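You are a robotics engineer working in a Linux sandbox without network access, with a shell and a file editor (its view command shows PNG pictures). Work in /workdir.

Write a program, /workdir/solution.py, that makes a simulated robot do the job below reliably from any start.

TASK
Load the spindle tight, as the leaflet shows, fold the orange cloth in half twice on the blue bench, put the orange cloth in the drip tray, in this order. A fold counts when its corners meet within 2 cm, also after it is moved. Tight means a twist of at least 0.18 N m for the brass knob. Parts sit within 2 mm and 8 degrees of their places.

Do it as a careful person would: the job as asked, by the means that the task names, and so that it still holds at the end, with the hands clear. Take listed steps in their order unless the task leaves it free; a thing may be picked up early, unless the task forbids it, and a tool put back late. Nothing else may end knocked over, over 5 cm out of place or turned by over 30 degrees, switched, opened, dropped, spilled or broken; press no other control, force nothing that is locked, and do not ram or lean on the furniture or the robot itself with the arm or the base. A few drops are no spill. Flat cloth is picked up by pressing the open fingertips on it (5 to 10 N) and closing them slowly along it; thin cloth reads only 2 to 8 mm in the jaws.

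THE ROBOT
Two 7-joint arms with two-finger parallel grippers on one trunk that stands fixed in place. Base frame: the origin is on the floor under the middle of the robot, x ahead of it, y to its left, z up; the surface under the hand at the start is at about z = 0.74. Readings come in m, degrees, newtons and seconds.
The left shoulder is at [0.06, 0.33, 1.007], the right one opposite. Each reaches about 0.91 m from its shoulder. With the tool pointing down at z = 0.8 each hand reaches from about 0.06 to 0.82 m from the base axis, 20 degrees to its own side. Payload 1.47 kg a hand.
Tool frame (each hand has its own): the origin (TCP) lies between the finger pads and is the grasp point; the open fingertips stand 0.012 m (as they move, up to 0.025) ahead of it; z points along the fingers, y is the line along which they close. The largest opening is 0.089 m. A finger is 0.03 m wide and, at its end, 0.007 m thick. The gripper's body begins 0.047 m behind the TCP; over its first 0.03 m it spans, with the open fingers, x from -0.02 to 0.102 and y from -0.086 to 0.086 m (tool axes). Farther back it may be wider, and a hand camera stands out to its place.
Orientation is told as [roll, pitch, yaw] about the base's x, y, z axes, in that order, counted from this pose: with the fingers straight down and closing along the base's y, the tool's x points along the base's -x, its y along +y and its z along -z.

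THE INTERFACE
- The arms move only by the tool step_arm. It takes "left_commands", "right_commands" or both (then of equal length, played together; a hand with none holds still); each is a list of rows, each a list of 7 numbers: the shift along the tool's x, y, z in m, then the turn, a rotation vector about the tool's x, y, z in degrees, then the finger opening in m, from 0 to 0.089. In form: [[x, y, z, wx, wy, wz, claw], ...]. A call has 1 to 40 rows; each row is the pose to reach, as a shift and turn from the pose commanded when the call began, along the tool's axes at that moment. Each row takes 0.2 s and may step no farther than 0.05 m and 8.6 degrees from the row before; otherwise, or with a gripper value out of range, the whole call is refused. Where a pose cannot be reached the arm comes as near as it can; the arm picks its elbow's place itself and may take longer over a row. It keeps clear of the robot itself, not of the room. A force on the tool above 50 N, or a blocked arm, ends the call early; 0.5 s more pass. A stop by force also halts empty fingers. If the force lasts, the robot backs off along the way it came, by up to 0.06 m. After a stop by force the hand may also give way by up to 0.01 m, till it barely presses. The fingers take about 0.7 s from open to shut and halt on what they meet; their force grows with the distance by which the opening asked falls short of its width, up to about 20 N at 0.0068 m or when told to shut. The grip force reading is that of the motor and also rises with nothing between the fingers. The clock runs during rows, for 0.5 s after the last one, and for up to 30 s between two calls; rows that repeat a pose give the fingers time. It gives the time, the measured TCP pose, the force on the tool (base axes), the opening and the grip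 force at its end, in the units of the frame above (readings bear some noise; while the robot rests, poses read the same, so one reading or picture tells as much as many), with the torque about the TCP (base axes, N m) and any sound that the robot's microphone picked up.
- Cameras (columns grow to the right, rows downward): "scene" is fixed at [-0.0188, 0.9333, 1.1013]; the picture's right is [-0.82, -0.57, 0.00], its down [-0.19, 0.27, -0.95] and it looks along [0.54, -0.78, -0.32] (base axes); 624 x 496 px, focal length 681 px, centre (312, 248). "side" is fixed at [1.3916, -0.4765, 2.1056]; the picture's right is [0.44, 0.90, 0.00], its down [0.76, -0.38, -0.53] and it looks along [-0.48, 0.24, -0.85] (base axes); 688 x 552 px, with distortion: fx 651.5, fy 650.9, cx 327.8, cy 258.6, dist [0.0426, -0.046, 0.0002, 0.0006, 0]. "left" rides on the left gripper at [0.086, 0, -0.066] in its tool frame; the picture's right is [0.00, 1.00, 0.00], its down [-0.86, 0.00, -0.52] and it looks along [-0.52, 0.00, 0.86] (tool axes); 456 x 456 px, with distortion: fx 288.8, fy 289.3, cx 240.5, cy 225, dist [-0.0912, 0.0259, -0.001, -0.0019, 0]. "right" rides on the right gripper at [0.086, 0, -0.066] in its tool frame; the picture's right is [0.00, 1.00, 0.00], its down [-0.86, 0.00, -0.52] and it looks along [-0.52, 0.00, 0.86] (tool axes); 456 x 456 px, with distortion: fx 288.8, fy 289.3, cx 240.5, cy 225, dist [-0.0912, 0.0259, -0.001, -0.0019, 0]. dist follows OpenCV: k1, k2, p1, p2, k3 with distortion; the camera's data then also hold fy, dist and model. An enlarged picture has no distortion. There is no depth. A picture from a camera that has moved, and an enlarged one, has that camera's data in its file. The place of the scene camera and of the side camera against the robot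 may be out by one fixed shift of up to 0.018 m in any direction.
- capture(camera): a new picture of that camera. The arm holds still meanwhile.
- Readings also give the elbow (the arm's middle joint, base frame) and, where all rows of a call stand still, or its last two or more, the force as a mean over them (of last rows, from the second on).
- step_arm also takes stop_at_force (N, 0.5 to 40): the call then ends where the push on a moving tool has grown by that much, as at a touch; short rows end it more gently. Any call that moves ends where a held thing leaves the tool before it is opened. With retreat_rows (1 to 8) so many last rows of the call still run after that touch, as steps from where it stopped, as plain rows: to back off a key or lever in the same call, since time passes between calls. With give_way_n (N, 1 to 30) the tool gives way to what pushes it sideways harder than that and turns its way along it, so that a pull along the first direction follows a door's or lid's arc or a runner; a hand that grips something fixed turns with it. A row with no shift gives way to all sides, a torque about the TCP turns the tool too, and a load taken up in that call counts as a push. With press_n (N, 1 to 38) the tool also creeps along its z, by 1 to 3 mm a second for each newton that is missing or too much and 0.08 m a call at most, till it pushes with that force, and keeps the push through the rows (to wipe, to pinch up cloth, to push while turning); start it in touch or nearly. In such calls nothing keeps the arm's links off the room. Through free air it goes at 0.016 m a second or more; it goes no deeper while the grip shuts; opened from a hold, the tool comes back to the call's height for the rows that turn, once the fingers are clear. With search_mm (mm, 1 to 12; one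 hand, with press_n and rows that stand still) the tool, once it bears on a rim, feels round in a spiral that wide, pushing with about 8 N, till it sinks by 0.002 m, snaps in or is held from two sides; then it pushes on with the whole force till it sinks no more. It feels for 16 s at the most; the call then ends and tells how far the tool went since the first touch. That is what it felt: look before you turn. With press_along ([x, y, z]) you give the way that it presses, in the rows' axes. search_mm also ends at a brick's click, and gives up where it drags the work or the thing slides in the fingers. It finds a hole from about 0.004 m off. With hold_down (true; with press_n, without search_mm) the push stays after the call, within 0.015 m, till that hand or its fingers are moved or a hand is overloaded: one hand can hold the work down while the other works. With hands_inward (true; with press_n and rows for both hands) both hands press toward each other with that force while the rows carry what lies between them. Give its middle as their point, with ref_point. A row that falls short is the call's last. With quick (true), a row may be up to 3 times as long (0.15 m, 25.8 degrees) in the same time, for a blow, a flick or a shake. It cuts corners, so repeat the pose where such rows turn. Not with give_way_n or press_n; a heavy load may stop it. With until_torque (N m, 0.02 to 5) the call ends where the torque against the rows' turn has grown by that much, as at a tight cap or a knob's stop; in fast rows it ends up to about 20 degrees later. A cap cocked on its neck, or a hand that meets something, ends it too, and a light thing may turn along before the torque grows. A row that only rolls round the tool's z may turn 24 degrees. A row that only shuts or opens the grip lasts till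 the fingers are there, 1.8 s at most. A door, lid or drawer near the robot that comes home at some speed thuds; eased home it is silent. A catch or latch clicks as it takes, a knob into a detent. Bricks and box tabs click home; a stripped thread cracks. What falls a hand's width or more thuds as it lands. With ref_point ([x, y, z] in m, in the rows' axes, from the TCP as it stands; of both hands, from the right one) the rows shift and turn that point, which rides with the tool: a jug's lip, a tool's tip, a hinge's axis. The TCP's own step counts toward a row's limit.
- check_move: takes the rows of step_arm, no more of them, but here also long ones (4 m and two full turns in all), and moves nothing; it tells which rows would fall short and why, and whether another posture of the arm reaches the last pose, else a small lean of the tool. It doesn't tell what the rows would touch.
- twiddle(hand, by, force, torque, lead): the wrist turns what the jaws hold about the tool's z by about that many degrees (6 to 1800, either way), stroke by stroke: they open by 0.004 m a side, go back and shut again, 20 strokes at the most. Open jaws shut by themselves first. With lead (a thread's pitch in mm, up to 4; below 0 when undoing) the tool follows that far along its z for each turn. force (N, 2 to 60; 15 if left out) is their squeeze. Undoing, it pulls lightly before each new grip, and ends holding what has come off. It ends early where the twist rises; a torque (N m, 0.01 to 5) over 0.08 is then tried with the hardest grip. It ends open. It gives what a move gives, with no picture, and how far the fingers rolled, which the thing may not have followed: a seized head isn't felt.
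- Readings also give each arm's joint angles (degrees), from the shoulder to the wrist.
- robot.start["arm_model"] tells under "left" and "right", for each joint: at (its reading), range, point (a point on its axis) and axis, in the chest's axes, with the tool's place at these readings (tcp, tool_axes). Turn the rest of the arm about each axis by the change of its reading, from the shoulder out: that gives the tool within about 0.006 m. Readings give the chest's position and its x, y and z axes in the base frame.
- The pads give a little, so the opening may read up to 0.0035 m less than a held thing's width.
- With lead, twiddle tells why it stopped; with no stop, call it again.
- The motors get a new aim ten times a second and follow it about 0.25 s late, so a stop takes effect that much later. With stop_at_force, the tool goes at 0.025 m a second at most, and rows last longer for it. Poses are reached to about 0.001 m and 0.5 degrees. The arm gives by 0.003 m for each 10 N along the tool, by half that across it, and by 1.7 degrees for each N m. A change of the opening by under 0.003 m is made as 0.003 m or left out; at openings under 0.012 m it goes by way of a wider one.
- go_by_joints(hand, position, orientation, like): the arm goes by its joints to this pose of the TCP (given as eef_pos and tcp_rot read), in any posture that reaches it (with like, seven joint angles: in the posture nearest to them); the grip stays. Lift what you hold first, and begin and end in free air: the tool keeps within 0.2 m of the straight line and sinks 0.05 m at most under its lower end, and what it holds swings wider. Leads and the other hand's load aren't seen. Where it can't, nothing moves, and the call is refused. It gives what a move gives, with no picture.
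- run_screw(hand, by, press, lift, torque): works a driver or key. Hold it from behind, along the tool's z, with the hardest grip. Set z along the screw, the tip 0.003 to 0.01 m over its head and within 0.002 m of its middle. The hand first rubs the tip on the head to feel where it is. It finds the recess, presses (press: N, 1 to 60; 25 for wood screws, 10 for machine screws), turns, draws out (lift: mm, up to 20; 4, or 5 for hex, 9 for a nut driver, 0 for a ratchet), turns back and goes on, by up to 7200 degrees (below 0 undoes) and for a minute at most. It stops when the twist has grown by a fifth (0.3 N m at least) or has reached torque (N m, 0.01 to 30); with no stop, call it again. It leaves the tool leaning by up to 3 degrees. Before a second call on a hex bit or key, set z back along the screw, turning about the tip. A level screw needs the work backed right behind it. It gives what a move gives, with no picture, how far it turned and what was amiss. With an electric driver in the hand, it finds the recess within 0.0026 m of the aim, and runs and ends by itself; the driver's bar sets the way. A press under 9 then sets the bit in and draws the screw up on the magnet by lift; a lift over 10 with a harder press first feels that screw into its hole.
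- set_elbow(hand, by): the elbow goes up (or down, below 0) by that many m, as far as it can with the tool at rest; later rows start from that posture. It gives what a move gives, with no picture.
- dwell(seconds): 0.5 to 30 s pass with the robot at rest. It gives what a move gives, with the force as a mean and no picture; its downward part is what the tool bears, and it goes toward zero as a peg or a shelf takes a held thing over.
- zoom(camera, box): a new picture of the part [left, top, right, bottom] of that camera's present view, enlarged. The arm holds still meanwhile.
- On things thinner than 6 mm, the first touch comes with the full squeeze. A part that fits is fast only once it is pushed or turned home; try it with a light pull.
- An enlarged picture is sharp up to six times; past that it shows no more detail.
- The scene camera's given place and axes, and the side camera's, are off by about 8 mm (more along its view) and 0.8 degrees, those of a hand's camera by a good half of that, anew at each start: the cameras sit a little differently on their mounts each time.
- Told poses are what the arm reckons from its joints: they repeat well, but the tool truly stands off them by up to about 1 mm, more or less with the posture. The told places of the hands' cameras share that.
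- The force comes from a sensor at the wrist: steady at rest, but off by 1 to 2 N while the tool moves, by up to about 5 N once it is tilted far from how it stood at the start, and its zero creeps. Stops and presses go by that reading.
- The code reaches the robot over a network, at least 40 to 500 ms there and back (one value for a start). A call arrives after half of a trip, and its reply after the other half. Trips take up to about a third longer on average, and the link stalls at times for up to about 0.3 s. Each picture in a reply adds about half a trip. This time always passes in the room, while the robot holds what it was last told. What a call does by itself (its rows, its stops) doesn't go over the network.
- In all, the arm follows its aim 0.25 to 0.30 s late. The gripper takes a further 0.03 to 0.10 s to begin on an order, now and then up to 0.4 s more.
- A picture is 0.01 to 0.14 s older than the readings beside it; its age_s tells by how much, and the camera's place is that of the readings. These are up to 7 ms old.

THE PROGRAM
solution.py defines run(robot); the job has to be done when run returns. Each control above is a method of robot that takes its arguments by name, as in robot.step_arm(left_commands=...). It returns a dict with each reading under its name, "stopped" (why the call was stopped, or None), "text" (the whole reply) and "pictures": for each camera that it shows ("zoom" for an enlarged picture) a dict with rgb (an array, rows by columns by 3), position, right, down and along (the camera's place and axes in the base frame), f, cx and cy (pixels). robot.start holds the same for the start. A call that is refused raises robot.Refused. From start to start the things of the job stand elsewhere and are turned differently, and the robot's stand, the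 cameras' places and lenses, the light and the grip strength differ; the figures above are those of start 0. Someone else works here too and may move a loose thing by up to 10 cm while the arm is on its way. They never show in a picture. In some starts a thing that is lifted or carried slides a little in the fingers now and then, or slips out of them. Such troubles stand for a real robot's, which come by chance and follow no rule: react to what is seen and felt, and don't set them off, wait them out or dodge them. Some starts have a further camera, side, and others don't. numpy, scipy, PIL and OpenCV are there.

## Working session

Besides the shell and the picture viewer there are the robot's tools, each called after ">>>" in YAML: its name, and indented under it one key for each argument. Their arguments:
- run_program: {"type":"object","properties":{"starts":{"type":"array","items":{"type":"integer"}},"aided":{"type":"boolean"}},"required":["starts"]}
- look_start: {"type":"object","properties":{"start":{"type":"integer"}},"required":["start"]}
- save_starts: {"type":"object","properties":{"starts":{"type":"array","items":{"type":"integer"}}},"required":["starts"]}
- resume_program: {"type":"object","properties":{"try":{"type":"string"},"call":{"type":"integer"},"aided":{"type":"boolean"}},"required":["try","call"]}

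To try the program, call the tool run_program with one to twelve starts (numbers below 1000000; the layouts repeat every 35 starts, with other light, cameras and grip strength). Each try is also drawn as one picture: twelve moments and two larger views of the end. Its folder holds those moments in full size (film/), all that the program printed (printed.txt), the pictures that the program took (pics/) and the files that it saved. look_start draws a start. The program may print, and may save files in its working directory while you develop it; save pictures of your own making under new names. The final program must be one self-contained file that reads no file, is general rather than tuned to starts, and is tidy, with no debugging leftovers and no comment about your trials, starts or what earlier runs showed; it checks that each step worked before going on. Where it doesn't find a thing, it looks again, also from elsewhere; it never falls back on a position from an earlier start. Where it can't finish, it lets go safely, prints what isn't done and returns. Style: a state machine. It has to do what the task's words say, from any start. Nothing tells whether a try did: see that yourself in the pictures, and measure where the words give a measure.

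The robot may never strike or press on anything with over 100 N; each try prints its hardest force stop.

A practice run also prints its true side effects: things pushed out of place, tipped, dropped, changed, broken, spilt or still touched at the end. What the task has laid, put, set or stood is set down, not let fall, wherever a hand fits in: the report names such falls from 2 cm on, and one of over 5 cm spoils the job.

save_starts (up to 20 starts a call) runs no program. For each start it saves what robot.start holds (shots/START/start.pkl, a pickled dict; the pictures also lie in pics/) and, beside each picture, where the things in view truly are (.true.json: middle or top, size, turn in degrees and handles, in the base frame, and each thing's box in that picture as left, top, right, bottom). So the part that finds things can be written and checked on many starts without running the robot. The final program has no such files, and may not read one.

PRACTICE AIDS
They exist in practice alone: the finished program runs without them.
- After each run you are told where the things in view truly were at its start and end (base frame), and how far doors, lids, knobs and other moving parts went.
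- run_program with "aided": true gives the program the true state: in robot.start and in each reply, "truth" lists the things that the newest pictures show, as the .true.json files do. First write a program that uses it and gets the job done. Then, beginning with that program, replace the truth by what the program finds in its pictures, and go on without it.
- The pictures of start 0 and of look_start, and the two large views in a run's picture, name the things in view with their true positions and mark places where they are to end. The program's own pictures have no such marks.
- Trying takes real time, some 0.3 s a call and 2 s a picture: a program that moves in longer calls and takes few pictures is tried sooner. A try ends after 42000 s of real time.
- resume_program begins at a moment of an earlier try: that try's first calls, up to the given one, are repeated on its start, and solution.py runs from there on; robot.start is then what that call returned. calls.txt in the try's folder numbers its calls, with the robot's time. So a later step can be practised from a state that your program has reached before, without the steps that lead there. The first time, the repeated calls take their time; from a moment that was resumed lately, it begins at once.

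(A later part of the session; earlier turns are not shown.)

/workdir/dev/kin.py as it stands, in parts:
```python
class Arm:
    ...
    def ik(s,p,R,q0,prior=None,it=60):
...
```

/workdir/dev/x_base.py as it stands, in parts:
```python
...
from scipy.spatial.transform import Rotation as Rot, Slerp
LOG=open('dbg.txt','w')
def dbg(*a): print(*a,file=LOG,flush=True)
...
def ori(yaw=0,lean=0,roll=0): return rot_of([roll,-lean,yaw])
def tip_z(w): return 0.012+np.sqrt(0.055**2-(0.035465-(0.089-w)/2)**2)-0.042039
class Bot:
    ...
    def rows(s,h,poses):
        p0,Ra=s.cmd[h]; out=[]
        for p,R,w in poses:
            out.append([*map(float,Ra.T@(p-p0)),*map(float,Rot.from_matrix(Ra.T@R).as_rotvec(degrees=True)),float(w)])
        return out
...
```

```bash
cd /workdir && python3 - <<'E'
import pickle
st=pickle.load(open('shots/3/start.pkl','rb'))
print(list(st.keys()))
for k,p in st['pictures'].items(): print(k,{a:(b.shape if hasattr(b,'shape') and b.ndim>1 else b) for a,b in p.items()})
import json
print(open('runs/028_start0/pics/174_zoom.json').read()); print(open('runs/028_start0/pics/169_right.json').read())
import glob
for n in range(0,40,4):
    st=pickle.load(open(f'shots/{n}/start.pkl','rb')); print(n,[(p['f'],p['cx'],p['cy'],p.get('dist'),p['rgb'].shape) for k,p in st['pictures'].items() if k in('left',)], st['chest position'], st['arm_model']['left']['point'][0])
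E
cat dev/lay.py | head -20; ls runs/006_start0/pics | head -8; python3 -c "
import cv2,glob
print({cv2.imread(f).shape for f in glob.glob('/workdir/runs/006_start0/pics/*zoom.png')})"
```

```text
['stopped', 'text', 'time_s', 'left_eef_pos', 'left_tcp_rot', 'left_wrist_force', 'left_wrist_torque', 'left_gripper_width', 'left_grip_force', 'left_joint angles', 'left_elbow', 'right_eef_pos', 'right_tcp_rot', 'right_wrist_force', 'right_wrist_torque', 'right_gripper_width', 'right_grip_force', 'right_joint angles', 'right_elbow', 'chest position', 'chest axes', 'pictures', 'arm_model']
scene {'position': array([0.2536, 0.8867, 1.505 ]), 'right': array([-0.9653, -0.2611,  0.    ]), 'down': array([-0.1802,  0.666 , -0.7239]), 'along': array([ 0.189 , -0.6988, -0.6899]), 'f': 572.3, 'cx': 312.0, 'cy': 248.0, 'age_s': 0.051, 'rgb': (496, 624, 3)}
right {'position': array([ 0.3503, -0.1536,  1.061 ]), 'right': array([-0.0027,  1.    ,  0.0024]), 'down': array([0.8554, 0.0011, 0.518 ]), 'along': array([ 0.518 ,  0.0035, -0.8553]), 'f': 288.8, 'cx': 240.5, 'cy': 225.0, 'fy': 289.3, 'dist': array([-0.0912,  0.0259, -0.001 , -0.0019,  0.    ]), 'model': 'radial', 'age_s': 0.024, 'rgb': (456, 456, 3)}
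left {'position': array([0.3862, 0.2649, 1.0857]), 'right': array([-0.001 ,  1.    ,  0.0023]), 'down': array([ 8.561e-01, -4.000e-04,  5.168e-01]), 'along': array([ 0.5168,  0.0025, -0.8561]), 'f': 288.8, 'cx': 240.5, 'cy': 225.0, 'fy': 289.3, 'dist': array([-0.0912,  0.0259, -0.001 , -0.0019,  0.    ]), 'model': 'radial', 'age_s': 0.023, 'rgb': (456, 456, 3)}
side {'position': array([0.9688, 0.683 , 1.666 ]), 'right': array([-0.8462,  0.5328,  0.    ]), 'down': array([ 0.3789,  0.6018, -0.703 ]), 'along': array([-0.3746, -0.5949, -0.7112]), 'f': 608.4, 'cx': 327.8, 'cy': 258.6, 'fy': 607.9, 'dist': array([ 0.0426, -0.046 ,  0.0002,  0.0006,  0.    ]), 'model': 'radial', 'age_s': 0.025, 'rgb': (552, 688, 3)}
{"position": [-0.0188, 0.9333, 1.1013], "right": [-0.8194, -0.5732, 0.0], "down": [-0.1857, 0.2655, -0.9461], "along": [0.5423, -0.7752, -0.324], "f": 2035.9, "cx": 271.7, "cy": 376.5, "age_s": 0.028}
{"position": [0.4707, 0.0478, 0.8871], "right": [0.6749, -0.7378, -0.004], "down": [-0.6203, -0.5644, -0.5447], "along": [0.3997, 0.3701, -0.8386], "f": 288.8, "cx": 240.5, "cy": 225.0, "fy": 289.3, "dist": [-0.0912, 0.0259, -0.001, -0.0019, 0], "model": "radial", "age_s": 0.032}
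0 [(288.8, 240.5, 225.0, array([-0.0912,  0.0259, -0.001 , -0.0019,  0.    ]), (456, 456, 3))] [-0.0001, -0.0001, 1.0069] [0.06, 0.33, 0.0]
4 [(288.8, 240.5, 225.0, array([-0.0912,  0.0259, -0.001 , -0.0019,  0.    ]), (456, 456, 3))] [-0.0002, -0.0, 1.0072] [0.06, 0.33, 0.0]
8 [(288.8, 240.5, 225.0, array([-0.0912,  0.0259, -0.001 , -0.0019,  0.    ]), (456, 456, 3))] [-0.0001, 0.0001, 1.007] [0.06, 0.33, 0.0]
12 [(288.8, 240.5, 225.0, array([-0.0912,  0.0259, -0.001 , -0.0019,  0.    ]), (456, 456, 3))] [-0.0, 0.0001, 1.007] [0.06, 0.33, 0.0]
16 [(288.8, 240.5, 225.0, array([-0.0912,  0.0259, -0.001 , -0.0019,  0.    ]), (456, 456, 3))] [0.0001, 0.0, 1.0068] [0.06, 0.33, 0.0]
20 [(288.8, 240.5, 225.0, array([-0.0912,  0.0259, -0.001 , -0.0019,  0.    ]), (456, 456, 3))] [0.0001, 0.0, 1.007] [0.06, 0.33, 0.0]
24 [(288.8, 240.5, 225.0, array([-0.0912,  0.0259, -0.001 , -0.0019,  0.    ]), (456, 456, 3))] [-0.0001, 0.0001, 1.007] [0.06, 0.33, 0.0]
28 [(288.8, 240.5, 225.0, array([-0.0912,  0.0259, -0.001 , -0.0019,  0.    ]), (456, 456, 3))] [-0.0, 0.0001, 1.0067] [0.06, 0.33, 0.0]
32 [(288.8, 240.5, 225.0, array([-0.0912,  0.0259, -0.001 , -0.0019,  0.    ]), (456, 456, 3))] [-0.0001, 0.0001, 1.007] [0.06, 0.33, 0.0]
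36 [(288.8, 240.5, 225.0, array([-0.0912,  0.0259, -0.001 , -0.0019,  0.    ]), (456, 456, 3))] [-0.0001, 0.0001, 1.0071] [0.06, 0.33, 0.0]
LAY={0: (0.455, -0.135), 1: (0.428, -0.146), 2: (0.573, -0.084), 3: (0.488, -0.132), 4: (0.379, -0.179), 5: (0.503, 0.008), 6: (0.42, -0.07), 7: (0.542, -0.066), 8: (0.509, -0.127), 9: (0.445, -0.127), 10: (0.6, -0.112), 11: (0.496, -0.024), 12: (0.485, -0.119), 13: (0.549, 0.045), 14: (0.545, -0.091), 15: (0.518, -0.112), 16: (0.511, -0.033), 17: (0.551, -0.1), 18: (0.481, -0.127), 19: (0.556, -0.073), 20: (0.504, -0.062), 21: (0.48, -0.182), 22: (0.42, -0.075), 23: (0.584, -0.124), 24: (0.464, -0.135), 25: (0.416, -0.115), 26: (0.502, -0.145), 27: (0.469, -0.026), 28: (0.426, -0.094), 29: (0.511, -0.01), 30: (0.419, -0.096), 31: (0.56, -0.088), 32: (0.464, -0.065), 33: (0.443, -0.077), 34: (0.49, -0.078)}
def layout(b):
    c=b.thing('orange cloth')[0]['centre']; return min(LAY,key=lambda k:np.hypot(LAY[k][0]-c[0],LAY[k][1]-c[1]))
000_left.json
000_left.png
000_right.json
000_right.png
000_scene.json
000_scene.png
000_side.json
000_side.png
{(496, 624, 3), (456, 456, 3)}
```

```bash
mkdir -p /workdir/src && cd /workdir && cat > src/a_core.py <<'E'
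"""Loads the dipping spindle, folds the orange cloth twice and lays it in the drip tray.

Lengths are in metres, angles in degrees, places in the base frame unless said otherwise.
"""
from itertools import product
from typing import NamedTuple

import cv2
import numpy as np
from scipy.optimize import least_squares
from scipy.spatial.transform import Rotation

# ---------------------------------------------------------------------------------------------
# The things of the job
# ---------------------------------------------------------------------------------------------

LEFT, RIGHT = 'left', 'right'
UP = np.array([0.0, 0.0, 1.0])
BENCH = 0.74
SHAFT_TIP = BENCH + 0.110
TRAVEL = SHAFT_TIP + 0.04           # fingertips at this height clear all but the leaflet
LEAFLET_HEIGHT, LEAFLET_DEPTH, LEAFLET_LEAN = 0.265, 0.2, 30.0
TRAY_SIDE, TRAY_HEIGHT = 0.225, 0.02
THREAD_PITCH_MM = 1.25


class Kind(NamedTuple):
    """A round thing that stands on its flat end."""
    name: str
    radius: float
    height: float


DISC = Kind('spindle', 0.035, 0.008)
SPACER = Kind('spacer', 0.008, 0.014)
LARGE = Kind('large stator', 0.024, 0.020)
MEDIUM = Kind('medium stator', 0.020, 0.017)
SMALL = Kind('small stator', 0.016, 0.015)
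KNOB = Kind('knob', 0.013, 0.023)
STACK = (SPACER, LARGE, SPACER, MEDIUM, SPACER, SMALL, KNOB)     # the leaflet's order


class Thing:
    """A round thing and where it was last seen."""

    def __init__(self, kind, place):
        self.kind, self.place = kind, at(place, BENCH)


class Trouble(Exception):
    """A step did not work out."""


class Slipped(Trouble):
    """What a hand held has left its fingers."""


# ---------------------------------------------------------------------------------------------
# Geometry of the hand
# ---------------------------------------------------------------------------------------------

CAMERA_PLACE = np.array([0.086, 0.0, -0.066])
CAMERA_TILT = 31.1


def at(point, z):
    return np.array([point[0], point[1], z])


def unit(vector):
    return vector / np.linalg.norm(vector)


def heading(vector):
    return np.degrees(np.arctan2(vector[1], vector[0]))


def direction(angle):
    return np.array([np.cos(np.radians(angle)), np.sin(np.radians(angle)), 0.0])


def tool_axes(roll, pitch, yaw):
    turn = Rotation.from_euler('xyz', [roll, pitch, yaw], degrees=True)
    return turn.as_matrix() @ np.diag([-1.0, 1.0, -1.0])


def finger_reach(width):
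    """How far the fingertips stand ahead of the TCP; they swing on 55 mm links."""
    return np.sqrt(0.055 ** 2 - (width / 2 - 0.009) ** 2) - 0.030


class Pose(NamedTuple):
    """TCP and opening. At yaw 0 the camera is on the robot's side; lean tips the hand toward it."""
    point: np.ndarray
    yaw: float
    lean: float
    width: float

    @property
    def axes(self):
        return tool_axes(0.0, -self.lean, self.yaw)

    @classmethod
    def placing(cls, own, point, yaw, lean, width):
        """The pose that brings `own`, a point in the tool's frame, to `point`."""
        return cls(point - tool_axes(0.0, -lean, yaw) @ own, yaw, lean, width)

    @classmethod
    def tips(cls, point, yaw, lean, width):
        """The pose whose lowest fingertip edge is at `point`."""
        return cls.placing([0.012 * np.sign(lean), 0.0, finger_reach(width)], point, yaw, lean, width)

    def moved(self, shift):
        return self._replace(point=self.point + shift)

    def opened(self, width):
        return self._replace(width=width)

    def toward(self, other, share):
        return Pose(*(a + (b - a) * share for a, b in zip(self, other)))

    def outline(self):
        """Points all over the hand, for clearance checks."""
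        half, tip = self.width / 2, finger_reach(self.width)
        boxes = [((-0.015, 0.015), (half, half + 0.008), (tip - 0.012, tip)),
                 ((-0.015, 0.015), (half, half + 0.016), (tip - 0.040, tip - 0.012)),
                 ((-0.015, 0.015), (0.0, half + 0.030), (-0.047, tip - 0.040)),
                 ((-0.020, 0.020), (0.0, 0.080), (-0.077, -0.047)),
                 ((-0.040, 0.040), (0.0, 0.075), (-0.160, -0.077)),
                 ((-0.060, 0.090), (0.0, 0.020), (-0.140, -0.100)),
                 ((0.070, 0.105), (0.0, 0.015), (-0.100, -0.055))]
        points = np.vstack([np.mgrid[tuple(slice(a, b, 1j * (2 + (b - a) // 0.009)) for a, b in box)]
                            .reshape(3, -1).T for box in boxes])
        return np.vstack([points, points * [1, -1, 1]]) @ self.axes.T + self.point


# ---------------------------------------------------------------------------------------------
# The arms
# ---------------------------------------------------------------------------------------------

class Arms:
    """Plays paths of poses and keeps track of what each arm was last told."""

    def __init__(self, robot):
        self.robot, self.reply = robot, robot.start
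        self.shoulder, self.aim, self.aim_axes = {}, {}, {}
        for hand in (LEFT, RIGHT):
            self.shoulder[hand] = np.add(robot.start['chest position'],
                                         robot.start['arm_model'][hand]['point'][0])
            self.aim[hand] = Pose(self.point(hand), 0.0, 0.0, min(self.width(hand), 0.089))
            self.take_reading(hand)

    def call(self, name, **arguments):
        reply = getattr(self.robot, name)(**arguments)
        if 'left_eef_pos' in reply:
            self.reply = reply
        return reply

    def point(self, hand):
        return np.array(self.reply[hand + '_eef_pos'], float)

    def axes(self, hand):
        return tool_axes(*self.reply[hand + '_tcp_rot'])

    def width(self, hand):
        return self.reply[hand + '_gripper_width']

    def lift_force(self, hand):
        return self.reply[hand + '_wrist_force'][2]

    def azimuth(self, hand, point):
        return heading(point - self.shoulder[hand])

    def wound(self, hand, pose):
        """The same pose, its yaw counted within the one full turn that the last joint allows."""
        stop = self.azimuth(hand, pose.point)
        return pose._replace(yaw=stop + (pose.yaw - stop) % 360)

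    def reaches(self, hand, pose):
        """Whether the pose keeps clear of the stretched arm and of the last joint's stops."""
        along = pose.axes[:, 2]
        flange = pose.point - 0.247 * along
        outward = direction(self.azimuth(hand, flange))
        wrist = flange - 0.076 * unit(outward - (outward @ along) * along)
        turn = (pose.yaw - self.azimuth(hand, pose.point)) % 360
        return np.linalg.norm(wrist - self.shoulder[hand]) < 0.638 and 14 < turn < 346

    def take_reading(self, hand):
        """Takes the measured pose for the commanded one."""
        old, axes = self.aim[hand], self.axes(hand)
        yaw = old.yaw + (heading(axes[:, 1]) - 90 - old.yaw + 180) % 360 - 180
        self.aim[hand], self.aim_axes[hand] = old._replace(point=self.point(hand), yaw=yaw), axes

    def error(self, hand, pose):
        turn = Rotation.from_matrix(self.axes(hand).T @ pose.axes).magnitude()
        return np.linalg.norm(self.point(hand) - pose.point), np.degrees(turn)

    def play(self, paths, step=0.04, ramp=0, hold=0, **options):
        """Moves the hands through their waypoints together; returns why it stopped early, or None.

        A row covers `step` at most. With `ramp`, each leg takes so many rows and the fingers move
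        evenly over them; `hold` repeats the last pose.
        """
        tracks = [{hand: self.aim[hand] for hand in paths}]
        for goals in zip(*paths.values()):
            legs = {hand: (tracks[-1][hand], goal) for hand, goal in zip(paths, goals)}
            count = int(np.ceil(max(max(np.linalg.norm(b.point - a.point) / step, ramp, 1,
                                        np.hypot(b.yaw - a.yaw, b.lean - a.lean) / 7.5)
                                    for a, b in legs.values())))
            tracks += [{hand: (a if ramp else a.opened(b.width)).toward(b, row / count)
                        for hand, (a, b) in legs.items()} for row in range(1, count + 1)]
        tracks = tracks[1:] + tracks[-1:] * hold
        turns = any(abs(row[hand].yaw - self.aim[hand].yaw) > 150 for row in tracks for hand in row)
        size = 20 if turns else 40
        for first in range(0, len(tracks), size):
            stopped = self._send(tracks[first:first + size], options)
            if stopped:
                return stopped
        return None

    def _send(self, rows, options):
        commands = {}
        for hand in rows[0]:
            origin, back = self.aim[hand].point, self.aim_axes[hand].T
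            commands[hand + '_commands'] = [
                [*(back @ (row[hand].point - origin)).tolist(),
                 *Rotation.from_matrix(back @ row[hand].axes).as_rotvec(degrees=True).tolist(),
                 float(row[hand].width)] for row in rows]
        stopped = self.call('step_arm', **commands, **options)['stopped']
        for hand in rows[0]:
            pose = rows[-1][hand]
            if stopped:
                pose = min((row[hand] for row in rows[::-1]),
                           key=lambda pose: np.dot(self.error(hand, pose), [1, 0.001]))
            if stopped or 'press_n' in options:
                pose = pose._replace(point=self.point(hand))
            self.aim[hand], self.aim_axes[hand] = pose, pose.axes
        return stopped

    def move(self, hand, *poses, **options):
        return self.play({hand: poses}, **options)

    def sweep(self, paths, **options):
        """Plays paths that have to be run to their end."""
        stopped = self.play(paths, **options)
        if stopped:
            raise (Slipped if 'left the tool' in stopped else Trouble)(stopped)
        for hand, poses in paths.items():
            distance, turn = self.error(hand, poses[-1])
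            if distance > 0.008 or turn > 3:
                self.take_reading(hand)
                raise Trouble(f'the {hand} arm fell short')

    def go(self, hand, *poses, **options):
        self.sweep({hand: poses}, **options)

    def settle(self, hand, pose):
        """Goes to a pose in free air and takes out what is left of the error."""
        self.go(hand, pose, hold=1)
        distance, turn = self.error(hand, pose)
        if distance > 0.0005 or turn > 0.5:
            self.take_reading(hand)
            self.go(hand, pose, hold=1)

    def grip(self, hand, width):
        for _ in range(3):
            if not self.move(hand, self.aim[hand].opened(width)):
                return

    def swing(self, hand, pose, wrist=80):
        """Goes by the joints to a pose high in free air, into the posture with the elbow up."""
        pose = self.wound(hand, pose)
        azimuth = self.azimuth(hand, pose.point)
        like = [azimuth, 0, 0, 120, 0, wrist, np.clip(azimuth + 180 - pose.yaw, -170, 170)]
        self.call('go_by_joints', hand=hand, position=pose.point.tolist(),
                  orientation=[0.0, float(-pose.lean), float((pose.yaw + 180) % 360 - 180)],
                  like=[float(angle) for angle in like])
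        self.aim[hand], self.aim_axes[hand] = pose.opened(self.aim[hand].width), pose.axes
E
python3 - <<'E'
import pickle,numpy as np
exec(open('dev/x_base.py').read().replace("open('dbg.txt','w')","None")); exec(open('dev/kin.py').read())
st=pickle.load(open('shots/0/start.pkl','rb')); a=Arm(st,'left')
for yaw in (30,90,180,300):
    q,e=a.ik(np.array([0.46,0.33,0.9]),ori(yaw),[0,0,0,120,0,80,180-yaw]); print(yaw,q.round(),e)
    q,e=a.ik(np.array([0.46,0.33,0.9]),ori(yaw),[0,0,0,120,0,80,yaw-180]); print(yaw,q.round(),e)
for w in (0,0.04,0.089): print(tip_z(w), np.sqrt(0.055 ** 2 - (w / 2 - 0.009) ** 2) - 0.030)
E
grep -rh "left the" runs/*/dbg.txt | sort | uniq -c | sort -rn | cut -c1-200 | head -4
```

```text
30 [-28.  -9.  28. 138.   6.  51. 173.] 0.17176832736389613
30 [  -0.   -8.    0.  138.   -0.   51. -150.] 4.807908728478566e-16
90 [-77. -29.  73. 136.  33.  58. 173.] 0.39182162286412453
90 [ -0.  -8.  -0. 138.  -0.  51. -90.] 9.095542953990541e-16
180 [ -0.  -8.  -0. 138.  -0.  51.  -0.] 3.1063120291305547e-16
180 [ -0.  -8.  -0. 138.  -0.  51.  -0.] 3.1063120291305547e-16
300 [  47.  -12.  -46.  137.  -11.   51. -173.] 0.3085413079862935
300 [  0.  -8.   0. 138.  -0.  51. 120.] 1.0342540412163557e-15
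0.02421382273762352 0.024258639865002145
0.023856906848294147 0.02388877434122992
0.011999479694203972 0.01200892762258994
      2    ! 6 stopped in row 11 (left hand): the held thing left the tool; the commanded pose is now the measured one
      1 [3]  t11.1 p[0.4364, 0.0536, 0.7665] e[0. 0. 0.] r[-0.3, -0.1, 84.1] F[-0.1, 0.2, 1.0] T[0.0, 0.01, -0.01] w0.0027 g10.3  ['stopped in row 11 (right hand): the held thing left the tool; the co
      1 [3]  t11.1 p[0.4143, -0.1978, 0.7665] e[0. 0. 0.] r[0.1, 0.1, -95.6] F[-0.3, -0.2, 0.9] T[-0.01, 0.01, -0.01] w0.0036 g0.6  ['stopped in row 11 (right hand): the held thing left the tool; the 
      1    ! 89 stopped in row 3 (left hand): the held thing left the tool; the commanded pose is now the measured one
```

```bash
cd /workdir && sed -i 's/np.clip(azimuth + 180 - pose.yaw, -170, 170)/np.clip(pose.yaw - azimuth - 180, -170, 170)/' src/a_core.py && cat > src/b_view.py <<'E'


# ---------------------------------------------------------------------------------------------
# Pictures
# ---------------------------------------------------------------------------------------------

class View:
    """A picture with its camera; `fix` is the mount's error (shift, turn) in the camera's axes."""

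    def __init__(self, picture, fix):
        self.picture, self.rgb = picture, picture['rgb']
        told = np.array([picture['right'], picture['down'], picture['along']], float).T
        self.centre = picture['position'] + told @ fix[:3]
        self.axes = told @ Rotation.from_rotvec(fix[3:]).as_matrix()
        self.focal = np.array([picture['f'], picture.get('fy', picture['f'])])
        self.middle = np.array([picture['cx'], picture['cy']])
        self.bend = np.array(picture.get('dist', np.zeros(5)), float)

    def pixels(self, points):
        local = (points - self.centre) @ self.axes
        x, y = np.moveaxis(np.clip(local[..., :2] / np.maximum(local[..., 2:], 1e-6), -3, 3), -1, 0)
        k1, k2, p1, p2, k3 = self.bend
        r2 = x * x + y * y
        radial = 1 + r2 * (k1 + r2 * (k2 + r2 * k3))
        bent = np.stack([x * radial + 2 * p1 * x * y + p2 * (r2 + 2 * x * x),
                         y * radial + 2 * p2 * x * y + p1 * (r2 + 2 * y * y)], -1)
        return bent * self.focal + self.middle

    def cast(self, points, z):
        """Where the sight lines through these points meet the level z."""
        ray = points - self.centre
        return self.centre + ray * ((z - self.centre[2]) / ray[..., 2:])


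class Eyes:
    """The hand cameras."""

    def __init__(self, arms):
        self.arms = arms
        self.fix = {hand: np.zeros(6) for hand in (LEFT, RIGHT)}

    def look(self, hand):
        return View(self.arms.call('capture', camera=hand)['pictures'][hand], self.fix[hand])

    def close_up(self, hand, point, size):
        """An enlarged picture of what lies within `size` of the point."""
        lens, axes = self.arms.robot.start['pictures'][hand], self.arms.axes(hand)
        camera = axes @ Rotation.from_euler('yz', [0, 0], degrees=True).as_matrix()
        sin, cos = np.sin(np.radians(CAMERA_TILT)), np.cos(np.radians(CAMERA_TILT))
        local = np.array([[0, 1, 0], [-cos, 0, -sin], [-sin, 0, cos]]) @ (
            axes.T @ (point - self.arms.point(hand)) - CAMERA_PLACE)
        middle = local[:2] / local[2] * lens['f'] + [lens['cx'], lens['cy']]
        half = min(lens['f'] * size / local[2], 220)
        middle = np.clip(middle, half, np.array(lens['rgb'].shape[1::-1]) - half)
        box = [int(round(value)) for value in (*(middle - half), *(middle + half))]
        return View(self.arms.call('zoom', camera=hand, box=box)['pictures']['zoom'], self.fix[hand])


class Leaflet(NamedTuple):
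    """The ends of the leaflet's front edge on the bench."""
    right: np.ndarray
    left: np.ndarray

    def distance(self, points):
        along = unit(self.left - self.right)
        offset = points - self.right
        side, depth, height = offset @ along, offset @ np.cross(along, UP), offset[:, 2]
        lean = np.radians(LEAFLET_LEAN)
        return np.max([height * np.sin(lean) - depth * np.cos(lean), depth - LEAFLET_DEPTH,
                       -side, side - np.linalg.norm(self.left - self.right),
                       height - LEAFLET_HEIGHT], axis=0).min()
E
sed -i "/camera = axes @ Rotation.from_euler('yz'/d" src/b_view.py
cat > src/d_job.py <<'E'


# ---------------------------------------------------------------------------------------------
# The job
# ---------------------------------------------------------------------------------------------

class Job:
    """A state machine: each state does one step, checks it and returns the next state."""

    def __init__(self, robot):
        self.robot = robot
        self.arms = Arms(robot)
        self.eyes = Eyes(self.arms)
        self.loose, self.spindle, self.leaflet, self.tray = [], None, None, None
        self.loaded, self.stack_top = 0, BENCH + DISC.height
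        self.held = None            # the held part's foot in the left tool's frame

    def run(self):
        state = self.wake
        while state:
            state = state()

    # ----- moving about -----

    def clearance(self, pose, but=None):
        """The least distance between the hand and the things on the bench."""
        points = pose.outline()
        posts = [(thing.place, thing.kind.radius, BENCH + thing.kind.height)
                 for thing in self.loose if thing is not but]
        if self.spindle and self.spindle is not but:
            posts += [(self.spindle.place, DISC.radius, BENCH + DISC.height),
                      (self.spindle.place, 0.005, SHAFT_TIP)]
            top = BENCH + DISC.height
            for kind in STACK[:self.loaded]:
                top += kind.height
                posts.append((self.spindle.place, kind.radius, top))
        posts += [(shoulder, 0.07, 1.1) for shoulder in self.arms.shoulder.values()]
        gaps = [np.maximum(np.hypot(*(points - place)[:, :2].T) - radius, points[:, 2] - top).min()
                for place, radius, top in posts]
        return min(gaps + ([self.leaflet.distance(points)] if self.leaflet else []))

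    def choose(self, hand, poses, but=None, yaw=None):
        """The reachable pose with the most room; of equally good ones, the upright one near `yaw`."""
        def merit(pose):
            wanted = self.arms.aim[hand].yaw if yaw is None else yaw
            return (min(self.clearance(pose, but), 0.02) - 2e-4 * abs(pose.lean)
                    - 1e-5 * abs(pose.yaw - wanted))

        poses = [self.arms.wound(hand, pose) for pose in poses]
        poses = [pose for pose in poses
                 if self.arms.reaches(hand, pose) and self.arms.reaches(hand, self.above(pose))]
        best = max(poses, key=merit, default=None)
        if best is None or self.clearance(best, but) < 0:
            raise Trouble('no room for the hand')
        return best

    @staticmethod
    def above(pose, height=TRAVEL):
        tips = pose.point + pose.axes[:, 2] * finger_reach(pose.width)
        return pose.moved(UP * max(0.0, height - tips[2]))

    def travel(self, goals, **options):
        """Lifts the hands clear of everything and takes them over their goals."""
        paths = {}
        for hand, goal in goals.items():
            start = self.arms.aim[hand]
            paths[hand] = [self.above(start), self.above(self.arms.wound(hand, goal))]
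        self.arms.sweep(paths, **options)

    def park(self, hand):
        shoulder = self.arms.shoulder[hand]
        return Pose(shoulder + [0.26, 0.12 * np.sign(shoulder[1]), 0.05], 180.0, 0.0, 0.04)

    def overlook(self, hand, point, lean=-CAMERA_TILT, distance=0.43):
        """A picture of the surroundings of a point, from high above it."""
        yaw = self.arms.azimuth(hand, point) + 180
        sight = np.array([-np.sin(np.radians(CAMERA_TILT)), 0.0, np.cos(np.radians(CAMERA_TILT))])
        pose = Pose.placing(CAMERA_PLACE + distance * sight, at(point, BENCH), yaw, lean, 0.089)
        while not self.arms.reaches(hand, pose):
            pose = pose.moved(direction(yaw) * 0.02)
        self.travel({hand: pose})
        return self.eyes.look(hand)

    # ----- finding things -----

    def wake(self):
        for hand in (RIGHT, LEFT):
            self.arms.swing(hand, self.park(hand))
        return self.survey

    def survey(self):
        views = [self.overlook(LEFT, [0.36, 0.25, BENCH], lean=-12.0),
                 self.overlook(LEFT, [0.56, 0.25, BENCH])]
        self.leaflet = find_leaflet(views)
        things = find_things(views)
        self.spindle = next(thing for thing in things if thing.kind is DISC)
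        self.loose = [thing for thing in things if thing.kind is not DISC]
        return self.calibrate

    def calibrate(self):
        target = next(thing for thing in self.loose if thing.kind is LARGE)
        for turn, lean in ((180, 0), (90, 0), (25, 22), (270, 0), (335, 22)):
            pose = Pose.tips(at(target.place, TRAVEL), self.arms.azimuth(LEFT, target.place) + turn, lean, 0.089)
            if self.arms.reaches(LEFT, pose) and self.clearance(pose) > 0.01:
                self.travel({LEFT: pose})
                self.spot(target)
        return self.fetch

    def spot(self, thing):
        """Looks closely at a thing and brings its place up to date; tells how far that moved."""
        view = self.eyes.close_up(LEFT, at(thing.place, BENCH + thing.kind.height / 2),
                                  thing.kind.radius + 0.03)
        place = locate(view, thing.kind, thing.place)
        if place is None:
            raise Trouble(f'the {thing.kind.name} is not where it was')
        shift, thing.place = place - thing.place, place
        return shift

    # ----- loading the spindle -----

    def grasp_for(self, part):
        """The pose that grips a part, with the fingers still open round it."""
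        kind, width = part.kind, 2 * part.kind.radius
        if kind is KNOB:
            leans = [0.0]
        elif self.stack_top < SHAFT_TIP - 0.07:
            leans = [22.0]          # lets the shaft pass beside the palm
        else:
            leans = [0.0, 22.0]
        poses = []
        for yaw, lean in product(np.arange(0.0, 360.0, 10.0), leans):
            height = 0.011 if kind is KNOB else 0.0068 if lean else 0.003
            poses.append(Pose.placing([0.0, 0.0, finger_reach(width)], part.place + UP * height,
                                      yaw, lean, width + 0.016))
        return self.choose(LEFT, poses, but=part)

    def fetch(self):
        arms, kind = self.arms, STACK[self.loaded]
        part = max((thing for thing in self.loose if thing.kind is kind),
                   key=lambda thing: np.linalg.norm(thing.place - self.spindle.place))
        grasp = self.grasp_for(part)
        self.travel({LEFT: grasp})
        grasp = grasp.moved(self.spot(part))
        arms.settle(LEFT, self.above(grasp, BENCH + kind.height + 0.025))
        grasp = grasp.moved(self.spot(part))
        arms.settle(LEFT, self.above(grasp, BENCH + kind.height + 0.01))
        if arms.move(LEFT, grasp, stop_at_force=6):
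            raise Trouble('the fingers met something')
        arms.grip(LEFT, 0.0 if kind is KNOB else 2 * kind.radius - 0.008)
        if abs(arms.width(LEFT) - 2 * kind.radius) > 0.0025:
            raise Trouble(f'that is not the {kind.name}')
        self.held = arms.axes(LEFT).T @ (part.place - arms.point(LEFT)) * [1, 0, 1]
        self.loose.remove(part)
        arms.go(LEFT, self.above(arms.aim[LEFT], TRAVEL + 0.01), step=0.025)
        return self.hold_base if kind is KNOB else self.thread

    def carrying(self, height, yaw=None):
        """The pose that has the held part's foot on the spindle's axis at this height."""
        aim = self.arms.aim[LEFT]
        return Pose.placing(self.held, at(self.spindle.place, height),
                            aim.yaw if yaw is None else yaw, aim.lean, aim.width)

    def line_up(self, pose):
        """Brings the held part over the shaft and sees where both are."""
        kind = STACK[self.loaded]
        self.travel({LEFT: pose})
        self.spot(self.spindle)
        foot = self.arms.point(LEFT) + self.arms.axes(LEFT) @ self.held
        view = self.eyes.close_up(LEFT, foot + UP * kind.height / 2, kind.radius + 0.015)
        seen = locate_held(view, kind, foot, self.arms.axes(LEFT))
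        self.held = self.arms.axes(LEFT).T @ (seen - self.arms.point(LEFT)) * [1, 0, 1]

    def foot_height(self):
        return (self.arms.point(LEFT) + self.arms.axes(LEFT) @ self.held)[2]

    def feel_for_hole(self):
        down = self.arms.aim[LEFT].axes.T @ -UP
        self.arms.move(LEFT, self.arms.aim[LEFT], hold=3, press_n=5, search_mm=4,
                       press_along=down.tolist())

    def thread(self):
        arms, kind = self.arms, STACK[self.loaded]
        self.line_up(self.choose(LEFT, [self.carrying(self.stack_top, yaw)
                                        for yaw in np.arange(0.0, 360.0, 10.0)], but=self.spindle))
        arms.settle(LEFT, self.carrying(SHAFT_TIP + 0.004))
        if arms.move(LEFT, self.carrying(SHAFT_TIP - 0.016), stop_at_force=3):
            self.feel_for_hole()
        arms.move(LEFT, arms.aim[LEFT].moved(UP * (self.stack_top - 0.004 - self.foot_height())),
                  stop_at_force=4)
        if abs(self.foot_height() - self.stack_top) > 0.003:
            raise Trouble(f'the {kind.name} does not go down the shaft')
        arms.grip(LEFT, 2 * kind.radius + 0.012)
        self.held, self.loaded, self.stack_top = None, self.loaded + 1, self.stack_top + kind.height - 0.0003
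        arms.go(LEFT, self.above(arms.aim[LEFT]), step=0.025)
        return self.fetch

    def hold_base(self):
        """The right hand's fingertips press on the foot of the spindle, either side of the stack."""
        arms = self.arms
        azimuth = arms.azimuth(RIGHT, self.spindle.place)
        self.travel({LEFT: self.carrying(TRAVEL, azimuth + 180)})
        self.spot(self.spindle)
        ahead = direction(azimuth)
        hold = Pose.placing([-0.015, 0.0, finger_reach(0.054)],
                            at(self.spindle.place, BENCH + DISC.height) - ahead * 0.016,
                            azimuth + 180, -64.0, 0.054)
        arms.swing(RIGHT, hold.moved(UP * 0.2 - ahead * 0.15), wrist=-55)
        arms.settle(RIGHT, hold.moved(UP * 0.008 - ahead * 0.07))
        if arms.move(RIGHT, hold.moved(UP * 0.008), stop_at_force=4):
            raise Trouble('the right hand met the stack')
        arms.move(RIGHT, hold.moved(-UP * 0.006), stop_at_force=3)
        if abs(arms.point(RIGHT)[2] - hold.point[2]) > 0.003:
            raise Trouble('the right hand missed the foot of the spindle')
        arms.move(RIGHT, arms.aim[RIGHT], hold=8, press_n=20, hold_down=True,
                  press_along=(hold.axes.T @ -UP).tolist())
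        return self.start_knob

    def start_knob(self):
        arms = self.arms
        self.line_up(self.carrying(TRAVEL))
        stop = arms.azimuth(LEFT, self.spindle.place)
        arms.settle(LEFT, self.carrying(SHAFT_TIP + 0.015, stop + 340))
        arms.settle(LEFT, self.carrying(SHAFT_TIP + 0.004))
        free = arms.lift_force(LEFT)
        arms.move(LEFT, self.carrying(SHAFT_TIP - 0.008), stop_at_force=3)
        note('knob touch', self.foot_height())
        for _ in range(2):
            aim = arms.aim[LEFT]
            arms.move(LEFT, aim._replace(yaw=aim.yaw - 150), press_n=4)
            note('knob turned', self.foot_height())
        aim = arms.aim[LEFT]
        arms.move(LEFT, aim.moved(UP * 0.003), hold=3)
        note('pull', arms.lift_force(LEFT) - free, self.foot_height())
        arms.move(LEFT, aim.moved(UP * 0.001))
        return self.screw_down

    def twiddle(self, angle, torque):
        reply = self.arms.call('twiddle', hand=LEFT, by=angle, torque=torque, lead=THREAD_PITCH_MM, force=15 if torque < 0.15 else 60)
        self.arms.take_reading(LEFT)
        self.arms.aim[LEFT] = self.arms.wound(LEFT, self.arms.aim[LEFT].opened(self.arms.width(LEFT)))
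        note('twiddle', angle, torque, self.foot_height(), reply['text'][-130:].replace('\n', '|'), reply['left_joint angles'])
        return 'torque' in (reply['stopped'] or '')

    def screw_down(self):
        for _ in range(4):
            if self.twiddle(1080, 0.1):
                break
        self.twiddle(120, 0.21)
        self.twiddle(120, 0.3)
        self.held, self.loaded = None, len(STACK)
        return self.let_go_of_spindle

    def let_go_of_spindle(self):
        arms = self.arms
        arms.go(LEFT, self.above(arms.aim[LEFT], TRAVEL + 0.03))
        hold = arms.aim[RIGHT]
        back = direction(hold.yaw)
        arms.move(RIGHT, hold.moved(UP * 0.012), step=0.004, hold=1)
        arms.take_reading(RIGHT)
        arms.go(RIGHT, hold.moved(UP * 0.012 + back * 0.07), step=0.015)
        arms.go(RIGHT, hold.moved(UP * 0.2 + back * 0.15))
        arms.swing(RIGHT, self.park(RIGHT))
        self.spot(self.spindle)
        return self.fold_once

    # ----- folding the cloth -----

    def see_cloth(self, near):
        view = self.overlook(LEFT, near, lean=-22.0)
        corners = find_cloth(view)
        middle = corners.mean(0)
        view = self.overlook(LEFT, middle - 0.05 * unit(at(middle - self.arms.shoulder[LEFT], 0)))
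        return find_cloth(view)

    def pinch(self, poses, press, shift=np.zeros(3)):
        """Presses the open fingers on the cloth and shuts them slowly along it."""
        arms = self.arms
        arms.sweep({hand: [pose.moved(UP * 0.012)] for hand, pose in poses.items()})
        arms.play({hand: [arms.aim[hand]] for hand in poses}, hold=6, press_n=press)
        if arms.play({hand: [arms.aim[hand].moved(shift).opened(0.0)] for hand in poses},
                     ramp=12, hold=2, press_n=press):
            arms.play({hand: [arms.aim[hand].opened(0.0)] for hand in poses}, hold=2)
        note('pinch', [arms.width(hand) for hand in poses])

    def drape(self, grips, way, stations, width=0.0, **options):
        """Takes the fingertips through (distance along `way`, height) stations."""
        self.arms.sweep({hand: [Pose.tips(at(point + way * far, BENCH + high), yaw, lean, 0.0).opened(width)
                                for far, high in stations]
                         for hand, (point, yaw, lean) in grips.items()}, **options)

    def fold_once(self):
        arms = self.arms
        near_left, near_right, far_right, far_left = corners = self.see_cloth(np.array([0.46, -0.08, BENCH]))
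        ahead = unit(far_right + far_left - near_right - near_left)
        left, middle, yaw = np.cross(UP, ahead), corners.mean(0), heading(ahead)
        poses = {LEFT: Pose.tips((near_left + far_left) / 2 - left * 0.016, yaw + 90, 0.0, 0.04),
                 RIGHT: Pose.tips((near_right + far_right) / 2 + left * 0.016, yaw + 270, 0.0, 0.04)}
        self.travel({LEFT: poses[LEFT]})
        self.travel({RIGHT: poses[RIGHT]})
        self.pinch(poses, 7)
        crease = np.clip(0.41 - middle[0], -0.13, -0.03)
        grips = {hand: (middle + ahead * crease + left * side * 0.131, poses[hand].yaw, 0.0)
                 for hand, side in ((LEFT, 1), (RIGHT, -1))}
        self.drape(grips, -ahead, [(crease, 0.156)], step=0.02)
        self.drape(grips, -ahead, [(-0.178, 0.158)], step=0.02, hold=2)
        self.drape(grips, -ahead, [(-0.035, 0.02), (0.0, 0.008)], step=0.015)
        self.drape(grips, -ahead, [(0.01, 0.008), (0.03, 0.011)], width=0.02, ramp=3)
        arms.sweep({hand: [self.above(arms.aim[hand].opened(0.03))] for hand in grips})
        self.travel({RIGHT: self.park(RIGHT)})
        self.cloth = middle + ahead * (crease + 0.073)
        return self.fold_again

    def fold_again(self):
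        arms = self.arms
        near_left, near_right, far_right, far_left = corners = self.see_cloth(self.cloth)
        left = unit(near_left + far_left - near_right - far_right)
        ahead = np.cross(left, UP)
        yaw, edge = heading(ahead), (far_left + far_right) / 2
        points = {LEFT: edge - ahead * 0.143, RIGHT: edge}
        poses = {LEFT: Pose.tips(points[LEFT], yaw, 18.0, 0.04), RIGHT: Pose.tips(points[RIGHT], yaw + 180, 18.0, 0.04)}
        self.travel({LEFT: poses[LEFT]})
        self.travel({RIGHT: poses[RIGHT]})
        self.pinch(poses, 5)
        grips = {hand: (points[hand] + left * 0.04, poses[hand].yaw, 18.0) for hand in poses}
        self.drape(grips, -left, [(0.04, 0.16)], step=0.02)
        self.drape(grips, -left, [(-0.02, 0.16), (-0.10, 0.16)], step=0.02, hold=3)
        self.drape(grips, -left, [(-0.08, 0.135), (-0.026, 0.12), (0.034, 0.06), (0.075, 0.015)], step=0.012)
        self.drape(grips, -left, [(0.075, 0.015)], width=0.022, hold=1)
        self.drape(grips, -left, [(0.105, 0.025), (0.115, 0.15)], width=0.022, step=0.015)
        self.travel({RIGHT: self.park(RIGHT)})
        self.cloth = corners.mean(0) + left * 0.04
        return self.stow

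    def stow(self):
        arms = self.arms
        near_left, near_right, far_right, far_left = corners = self.see_cloth(self.cloth)
        self.travel({LEFT: self.park(LEFT)})
        self.overlook(RIGHT, [0.45, -0.42, BENCH], lean=-22.0)
        centre, turn = find_tray(self.overlook(RIGHT, [0.48, -0.42, BENCH]))
        ahead = unit(far_right - near_right)
        left, yaw = np.cross(UP, ahead), heading(ahead) + 180
        start = (near_right + far_right) / 2 + left * 0.03
        pose = Pose.tips(start - left * 0.02, yaw, 0.0, 0.04)
        self.travel({RIGHT: pose})
        self.pinch({RIGHT: pose}, 4, shift=left * 0.02)
        turn = (turn + 45) % 90 - 45
        way = direction(turn - 90)
        end = centre + way * 0.05
        pull = 0.4 * np.linalg.norm(end - start)
        knots = np.array([start, start - left * pull * 0.5, end - way * pull * 1.3, end])
        path = []
        for t in np.linspace(0, 1, 12):
            point = np.array([(1 - t) ** 3, 3 * (1 - t) ** 2 * t, 3 * (1 - t) * t * t, t ** 3]) @ knots
            path.append(Pose.tips(at(point, BENCH + min(0.05, 0.026 + t * 0.6)),
                                  yaw + (turn + 180 - yaw) * min(1, 1.5 * t), 0.0, 0.0))
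        arms.go(RIGHT, *path, step=0.015)
        down = Pose.tips(at(end + way * 0.01, BENCH + 0.02), turn + 180, 0.0, 0.0)
        arms.go(RIGHT, down, step=0.01)
        arms.grip(RIGHT, 0.03)
        arms.go(RIGHT, down.opened(0.03).moved(way * 0.02 + UP * 0.02))
        find_cloth(self.overlook(RIGHT, centre - 0.05 * unit(at(centre - arms.shoulder[RIGHT], 0))))
        return None


def run(robot):
    Job(robot).run()
E
cat > src/c_aided.py <<'E'


NAMES = {'dipping spindle': DISC, 'white spacer': SPACER, 'large stator': LARGE, 'medium stator': MEDIUM, 'small stator': SMALL, 'brass knob': KNOB}
def find_things(views):
    out = []
    for v in views:
        for t in v.picture['truth']:
            if t['name'] in NAMES and all(np.linalg.norm(o.place - at(t['centre'], BENCH)) > 0.01 for o in out): out.append(Thing(NAMES[t['name']], t['centre']))
    return out
def find_leaflet(views):
    t = [t for v in views for t in v.picture['truth'] if t['name'] == 'leaflet'][0]
    n = direction(t['yaw'] + 90); e = at(t['centre'], BENCH) - n * 0.0965; l = np.cross(UP, n)
    return Leaflet(e - l * 0.21, e + l * 0.21)
def locate(view, kind, guess):
    tag(view, 'locate', kind=kind.name, guess=guess)
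    c = [at(t['centre'], BENCH) for t in view.picture['truth'] if NAMES.get(t['name']) is kind and t['centre'][2] < 0.8]
    c = min(c, key=lambda p: np.linalg.norm(p - guess), default=None)
    if c is not None and np.linalg.norm(c - guess) > 0.003: note('MOVED', kind.name, c - guess)
    return c
def locate_held(view, kind, foot, axes):
    tag(view, 'held', kind=kind.name, guess=foot, axes=axes)
    c = [t for t in view.picture['truth'] if NAMES.get(t['name']) is kind and t['centre'][2] > 0.86]
    if c:
        e = np.array(c[0]['centre']) - UP * kind.height / 2 - foot
        note('held', kind.name, np.round(axes.T @ e * 1000, 1), c[0]['tilt'])
        if np.linalg.norm(e) > 0.0015: return foot + e
    return foot
def find_cloth(view):
    tag(view, 'cloth')
    t = [t for t in view.picture['truth'] if t['name'] == 'orange cloth'][0]
    C = np.array(t['own_corners']); C[:, 2] = BENCH; spread = np.linalg.norm(C[:, None] - C, axis=2)
    note('cloth', t['lies_open'], np.round(np.sort(spread, 1)[:, 1:].max(0) * 1000))
    order = lambda C: C[np.argsort(np.mod(np.arctan2(*(C - C.mean(0))[:, 1::-1].T) - np.pi / 2, 2 * np.pi))]
    if spread.max() > 0.35: return order(C)
    if spread.max() > 0.2:
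        a, b = C[C[:, 1] > C[:, 1].mean()].mean(0), C[C[:, 1] < C[:, 1].mean()].mean(0); n = np.cross(unit(a - b), UP); STATE['n'] = n
        return np.array([a - n * 0.146, b - n * 0.146, b, a])
    a = C.mean(0); n = STATE['n']; l = np.cross(UP, n)
    return np.array([a - n * 0.146, a - n * 0.146 - l * 0.143, a - l * 0.143, a])
def find_tray(view):
    tag(view, 'tray')
    t = [t for t in view.picture['truth'] if t['name'] == 'drip tray'][0]
    return at(t.get('top', t.get('centre')), BENCH), t['yaw']
E
cat > src/z_dev.py <<'E'


import pickle, traceback
np.set_printoptions(precision=4, suppress=True, linewidth=200)
LOG = open('dbg.txt', 'w'); PICS = []; STATE = {}
def note(*a): print(*[round(float(x), 4) if isinstance(x, (float, np.floating)) else x for x in a], file=LOG, flush=True)
def tag(view, name, **k): view.picture['log'].update(tag=name, **k)
class Spy:
    def __init__(s, robot): s.r = robot; s.start = robot.start; s.Refused = robot.Refused; s.n = 0; s.last = robot.start
    def __getattr__(s, name):
        def call(**k):
            try: r = getattr(s.r, name)(**k)
            except s.Refused as e: note('REFUSED', name, str(e)[:300]); raise
            s.n += 1
            if 'left_eef_pos' in r: s.last = r
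            if r.get('stopped') and 'as much as was asked' not in r['stopped'] and name != 'twiddle': note('  !', s.n, r['stopped'][:120])
            for x in r['text'].split('\n'):
                if x.startswith('sound') or 'heard' in x or 'microphone' in x: note('  sound', s.n, x[:100])
            if 'search_mm' in k: note('  search', s.n, [x for x in r['text'].split('\n') if not x.startswith(('left_', 'right_', 'time_s', 'chest')) and 'joints allow' not in x])
            if name in ('capture', 'zoom'):
                p = r['pictures'][k['camera'] if name == 'capture' else 'zoom']; p['truth'] = r.get('truth')
                e = dict(n=s.n, cam=k['camera'], kind_of=name, state=STATE.get('state'), pic={a: b for a, b in p.items() if a not in ('rgb', 'truth')}, png=cv2.imencode('.png', p['rgb'])[1], truth=r.get('truth'),
                         read={a: b for a, b in s.last.items() if a.startswith(('left', 'right'))}); PICS.append(e); p['log'] = e
            return r
        return call
def traced(f):
    def g(self):
        STATE['state'] = f.__name__; note(f'[{self.robot.n}]', f.__name__, self.arms.reply['time_s']); return f(self)
    g.__name__ = f.__name__; return g
for _n in ('wake survey calibrate fetch thread hold_base start_knob screw_down let_go_of_spindle fold_once fold_again stow').split():
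    if hasattr(Job, _n): setattr(Job, _n, traced(getattr(Job, _n)))
def run(robot):
    spy = Spy(robot); job = Job(spy)
    try: (START(job) if 'START' in globals() else job.run())
    except Exception:
        note(traceback.format_exc()[-700:]); note({k: v for k, v in spy.last.items() if k.startswith(('left', 'right')) and 'torque' not in k})
    pickle.dump(PICS, open('log.pkl', 'wb'))
E
cat > bld <<'E'
#!/bin/bash
# bld file...: joins src files into solution.py
cd /workdir; f=""; for a in "$@"; do f="$f src/$a.py"; done; cat $f > solution.py; python3 -m py_compile solution.py
E
chmod +x bld; ./bld a_core b_view c_aided d_job z_dev
```

```text
(no output)
```

>>> run_program:
  starts: [0,3]
  aided: true

```text
start 0: the program ran to its end; ended at 130 s after 87 calls; force stops 0; side effects: dip medium is still touched; picture: runs/030_start0/film.png
truly, at the start (base frame, m): dipping spindle middle [0.558, 0.13, 0.795], turned -176.0 degrees; white spacer middle [0.641, 0.12, 0.747], turned -160.0 degrees; large stator middle [0.415, 0.253, 0.75], turned 59.0 degrees; white spacer middle [0.626, 0.206, 0.747], turned 55.0 degrees; medium stator middle [0.47, 0.134, 0.748], turned 82.0 degrees; white spacer middle [0.566, 0.404, 0.747], turned -103.0 degrees; small stator middle [0.426, 0.331, 0.747], turned -12.0 degrees; brass knob middle [0.355, 0.401, 0.751], turned -77.0 degrees; orange cloth middle [0.455, -0.135, 0.741], its own corners [[0.314, 0.017, 0.741], [0.299, -0.271, 0.741], [0.596, -0.287, 0.741], [0.608, -0.003, 0.741]], 100% lying open; blue bench top [0.6, -0.1, 0.74], turned -90.0 degrees; drip tray top [0.495, -0.453, 0.744], turned -82.0 degrees; leaflet middle [0.816, 0.261, 0.873], turned -89.0 degrees; drip tray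 middle [0.495, -0.453, 0.75], turned -82.0 degrees
truly, at the end (base frame, m): dipping spindle middle [0.559, 0.13, 0.795], turned -176.0 degrees; white spacer middle [0.641, 0.12, 0.747], turned -160.0 degrees; large stator middle [0.559, 0.129, 0.772], turned 59.0 degrees; white spacer middle [0.559, 0.13, 0.789], turned 55.0 degrees; medium stator middle [0.559, 0.13, 0.804], turned 80.0 degrees; white spacer middle [0.559, 0.13, 0.755], turned -98.0 degrees; small stator middle [0.426, 0.331, 0.747], turned -12.0 degrees; brass knob middle [0.355, 0.401, 0.751], turned -77.0 degrees; orange cloth middle [0.455, -0.135, 0.741], its own corners [[0.314, 0.017, 0.741], [0.299, -0.271, 0.741], [0.596, -0.287, 0.741], [0.608, -0.003, 0.741]], 100% lying open; blue bench top [0.6, -0.1, 0.74], turned -90.0 degrees; drip tray top [0.495, -0.453, 0.744], turned -82.0 degrees; leaflet middle [0.816, 0.261, 0.873], turned -89.0 degrees; drip tray middle [0.495, -0.453, 0.75], turned -82.0 degrees

start 3: the program ran to its end; ended at 113 s after 83 calls; force stops 0; side effects: none; picture: runs/030_start3/film.png
truly, at the start (base frame, m): dipping spindle middle [0.623, 0.326, 0.795], turned 17.0 degrees; white spacer middle [0.523, 0.258, 0.747], turned 48.0 degrees; large stator middle [0.515, 0.104, 0.75], turned -142.0 degrees; white spacer middle [0.349, 0.195, 0.747], turned 46.0 degrees; medium stator middle [0.409, 0.251, 0.748], turned 1.0 degrees; white spacer middle [0.414, 0.085, 0.747], turned 76.0 degrees; small stator middle [0.57, 0.214, 0.747], turned 6.0 degrees; brass knob middle [0.467, 0.399, 0.751], turned 154.0 degrees; orange cloth middle [0.488, -0.132, 0.741], its own corners [[0.328, 0.0, 0.741], [0.351, -0.287, 0.741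], [0.648, -0.264, 0.741], [0.622, 0.018, 0.741]], 100% lying open; blue bench top [0.6, -0.1, 0.74], turned -90.0 degrees; drip tray top [0.526, -0.445, 0.744], turned -99.0 degrees; leaflet middle [0.791, 0.192, 0.873], turned -90.0 degrees; drip tray middle [0.526, -0.445, 0.75], turned -99.0 degrees
truly, at the end (base frame, m): dipping spindle middle [0.623, 0.326, 0.795], turned 17.0 degrees; white spacer middle [0.523, 0.258, 0.747], turned 48.0 degrees; large stator middle [0.623, 0.326, 0.772], turned -142.0 degrees; white spacer middle [0.623, 0.326, 0.789], turned 46.0 degrees; medium stator middle [0.408, 0.251, 0.748], turned 11.0 degrees; white spacer middle [0.623, 0.326, 0.755], turned 76.0 degrees; small stator middle [0.57, 0.214, 0.747], turned 6.0 degrees; brass knob middle [0.467, 0.399, 0.751], turned 154.0 degrees; orange cloth middle [0.488, -0.132, 0.741], its own corners [[0.328, 0.0, 0.741], [0.351, -0.287, 0.741], [0.648, -0.264, 0.741], [0.622, 0.018, 0.741]], 100% lying open; blue bench top [0.6, -0.1, 0.74], turned -90.0 degrees; drip tray top [0.526, -0.445, 0.744], turned -99.0 degrees; drip tray middle [0.526, -0.445, 0.75], turned -99.0 degrees; leaflet middle [0.791, 0.192, 0.873], turned -90.0 degrees
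```

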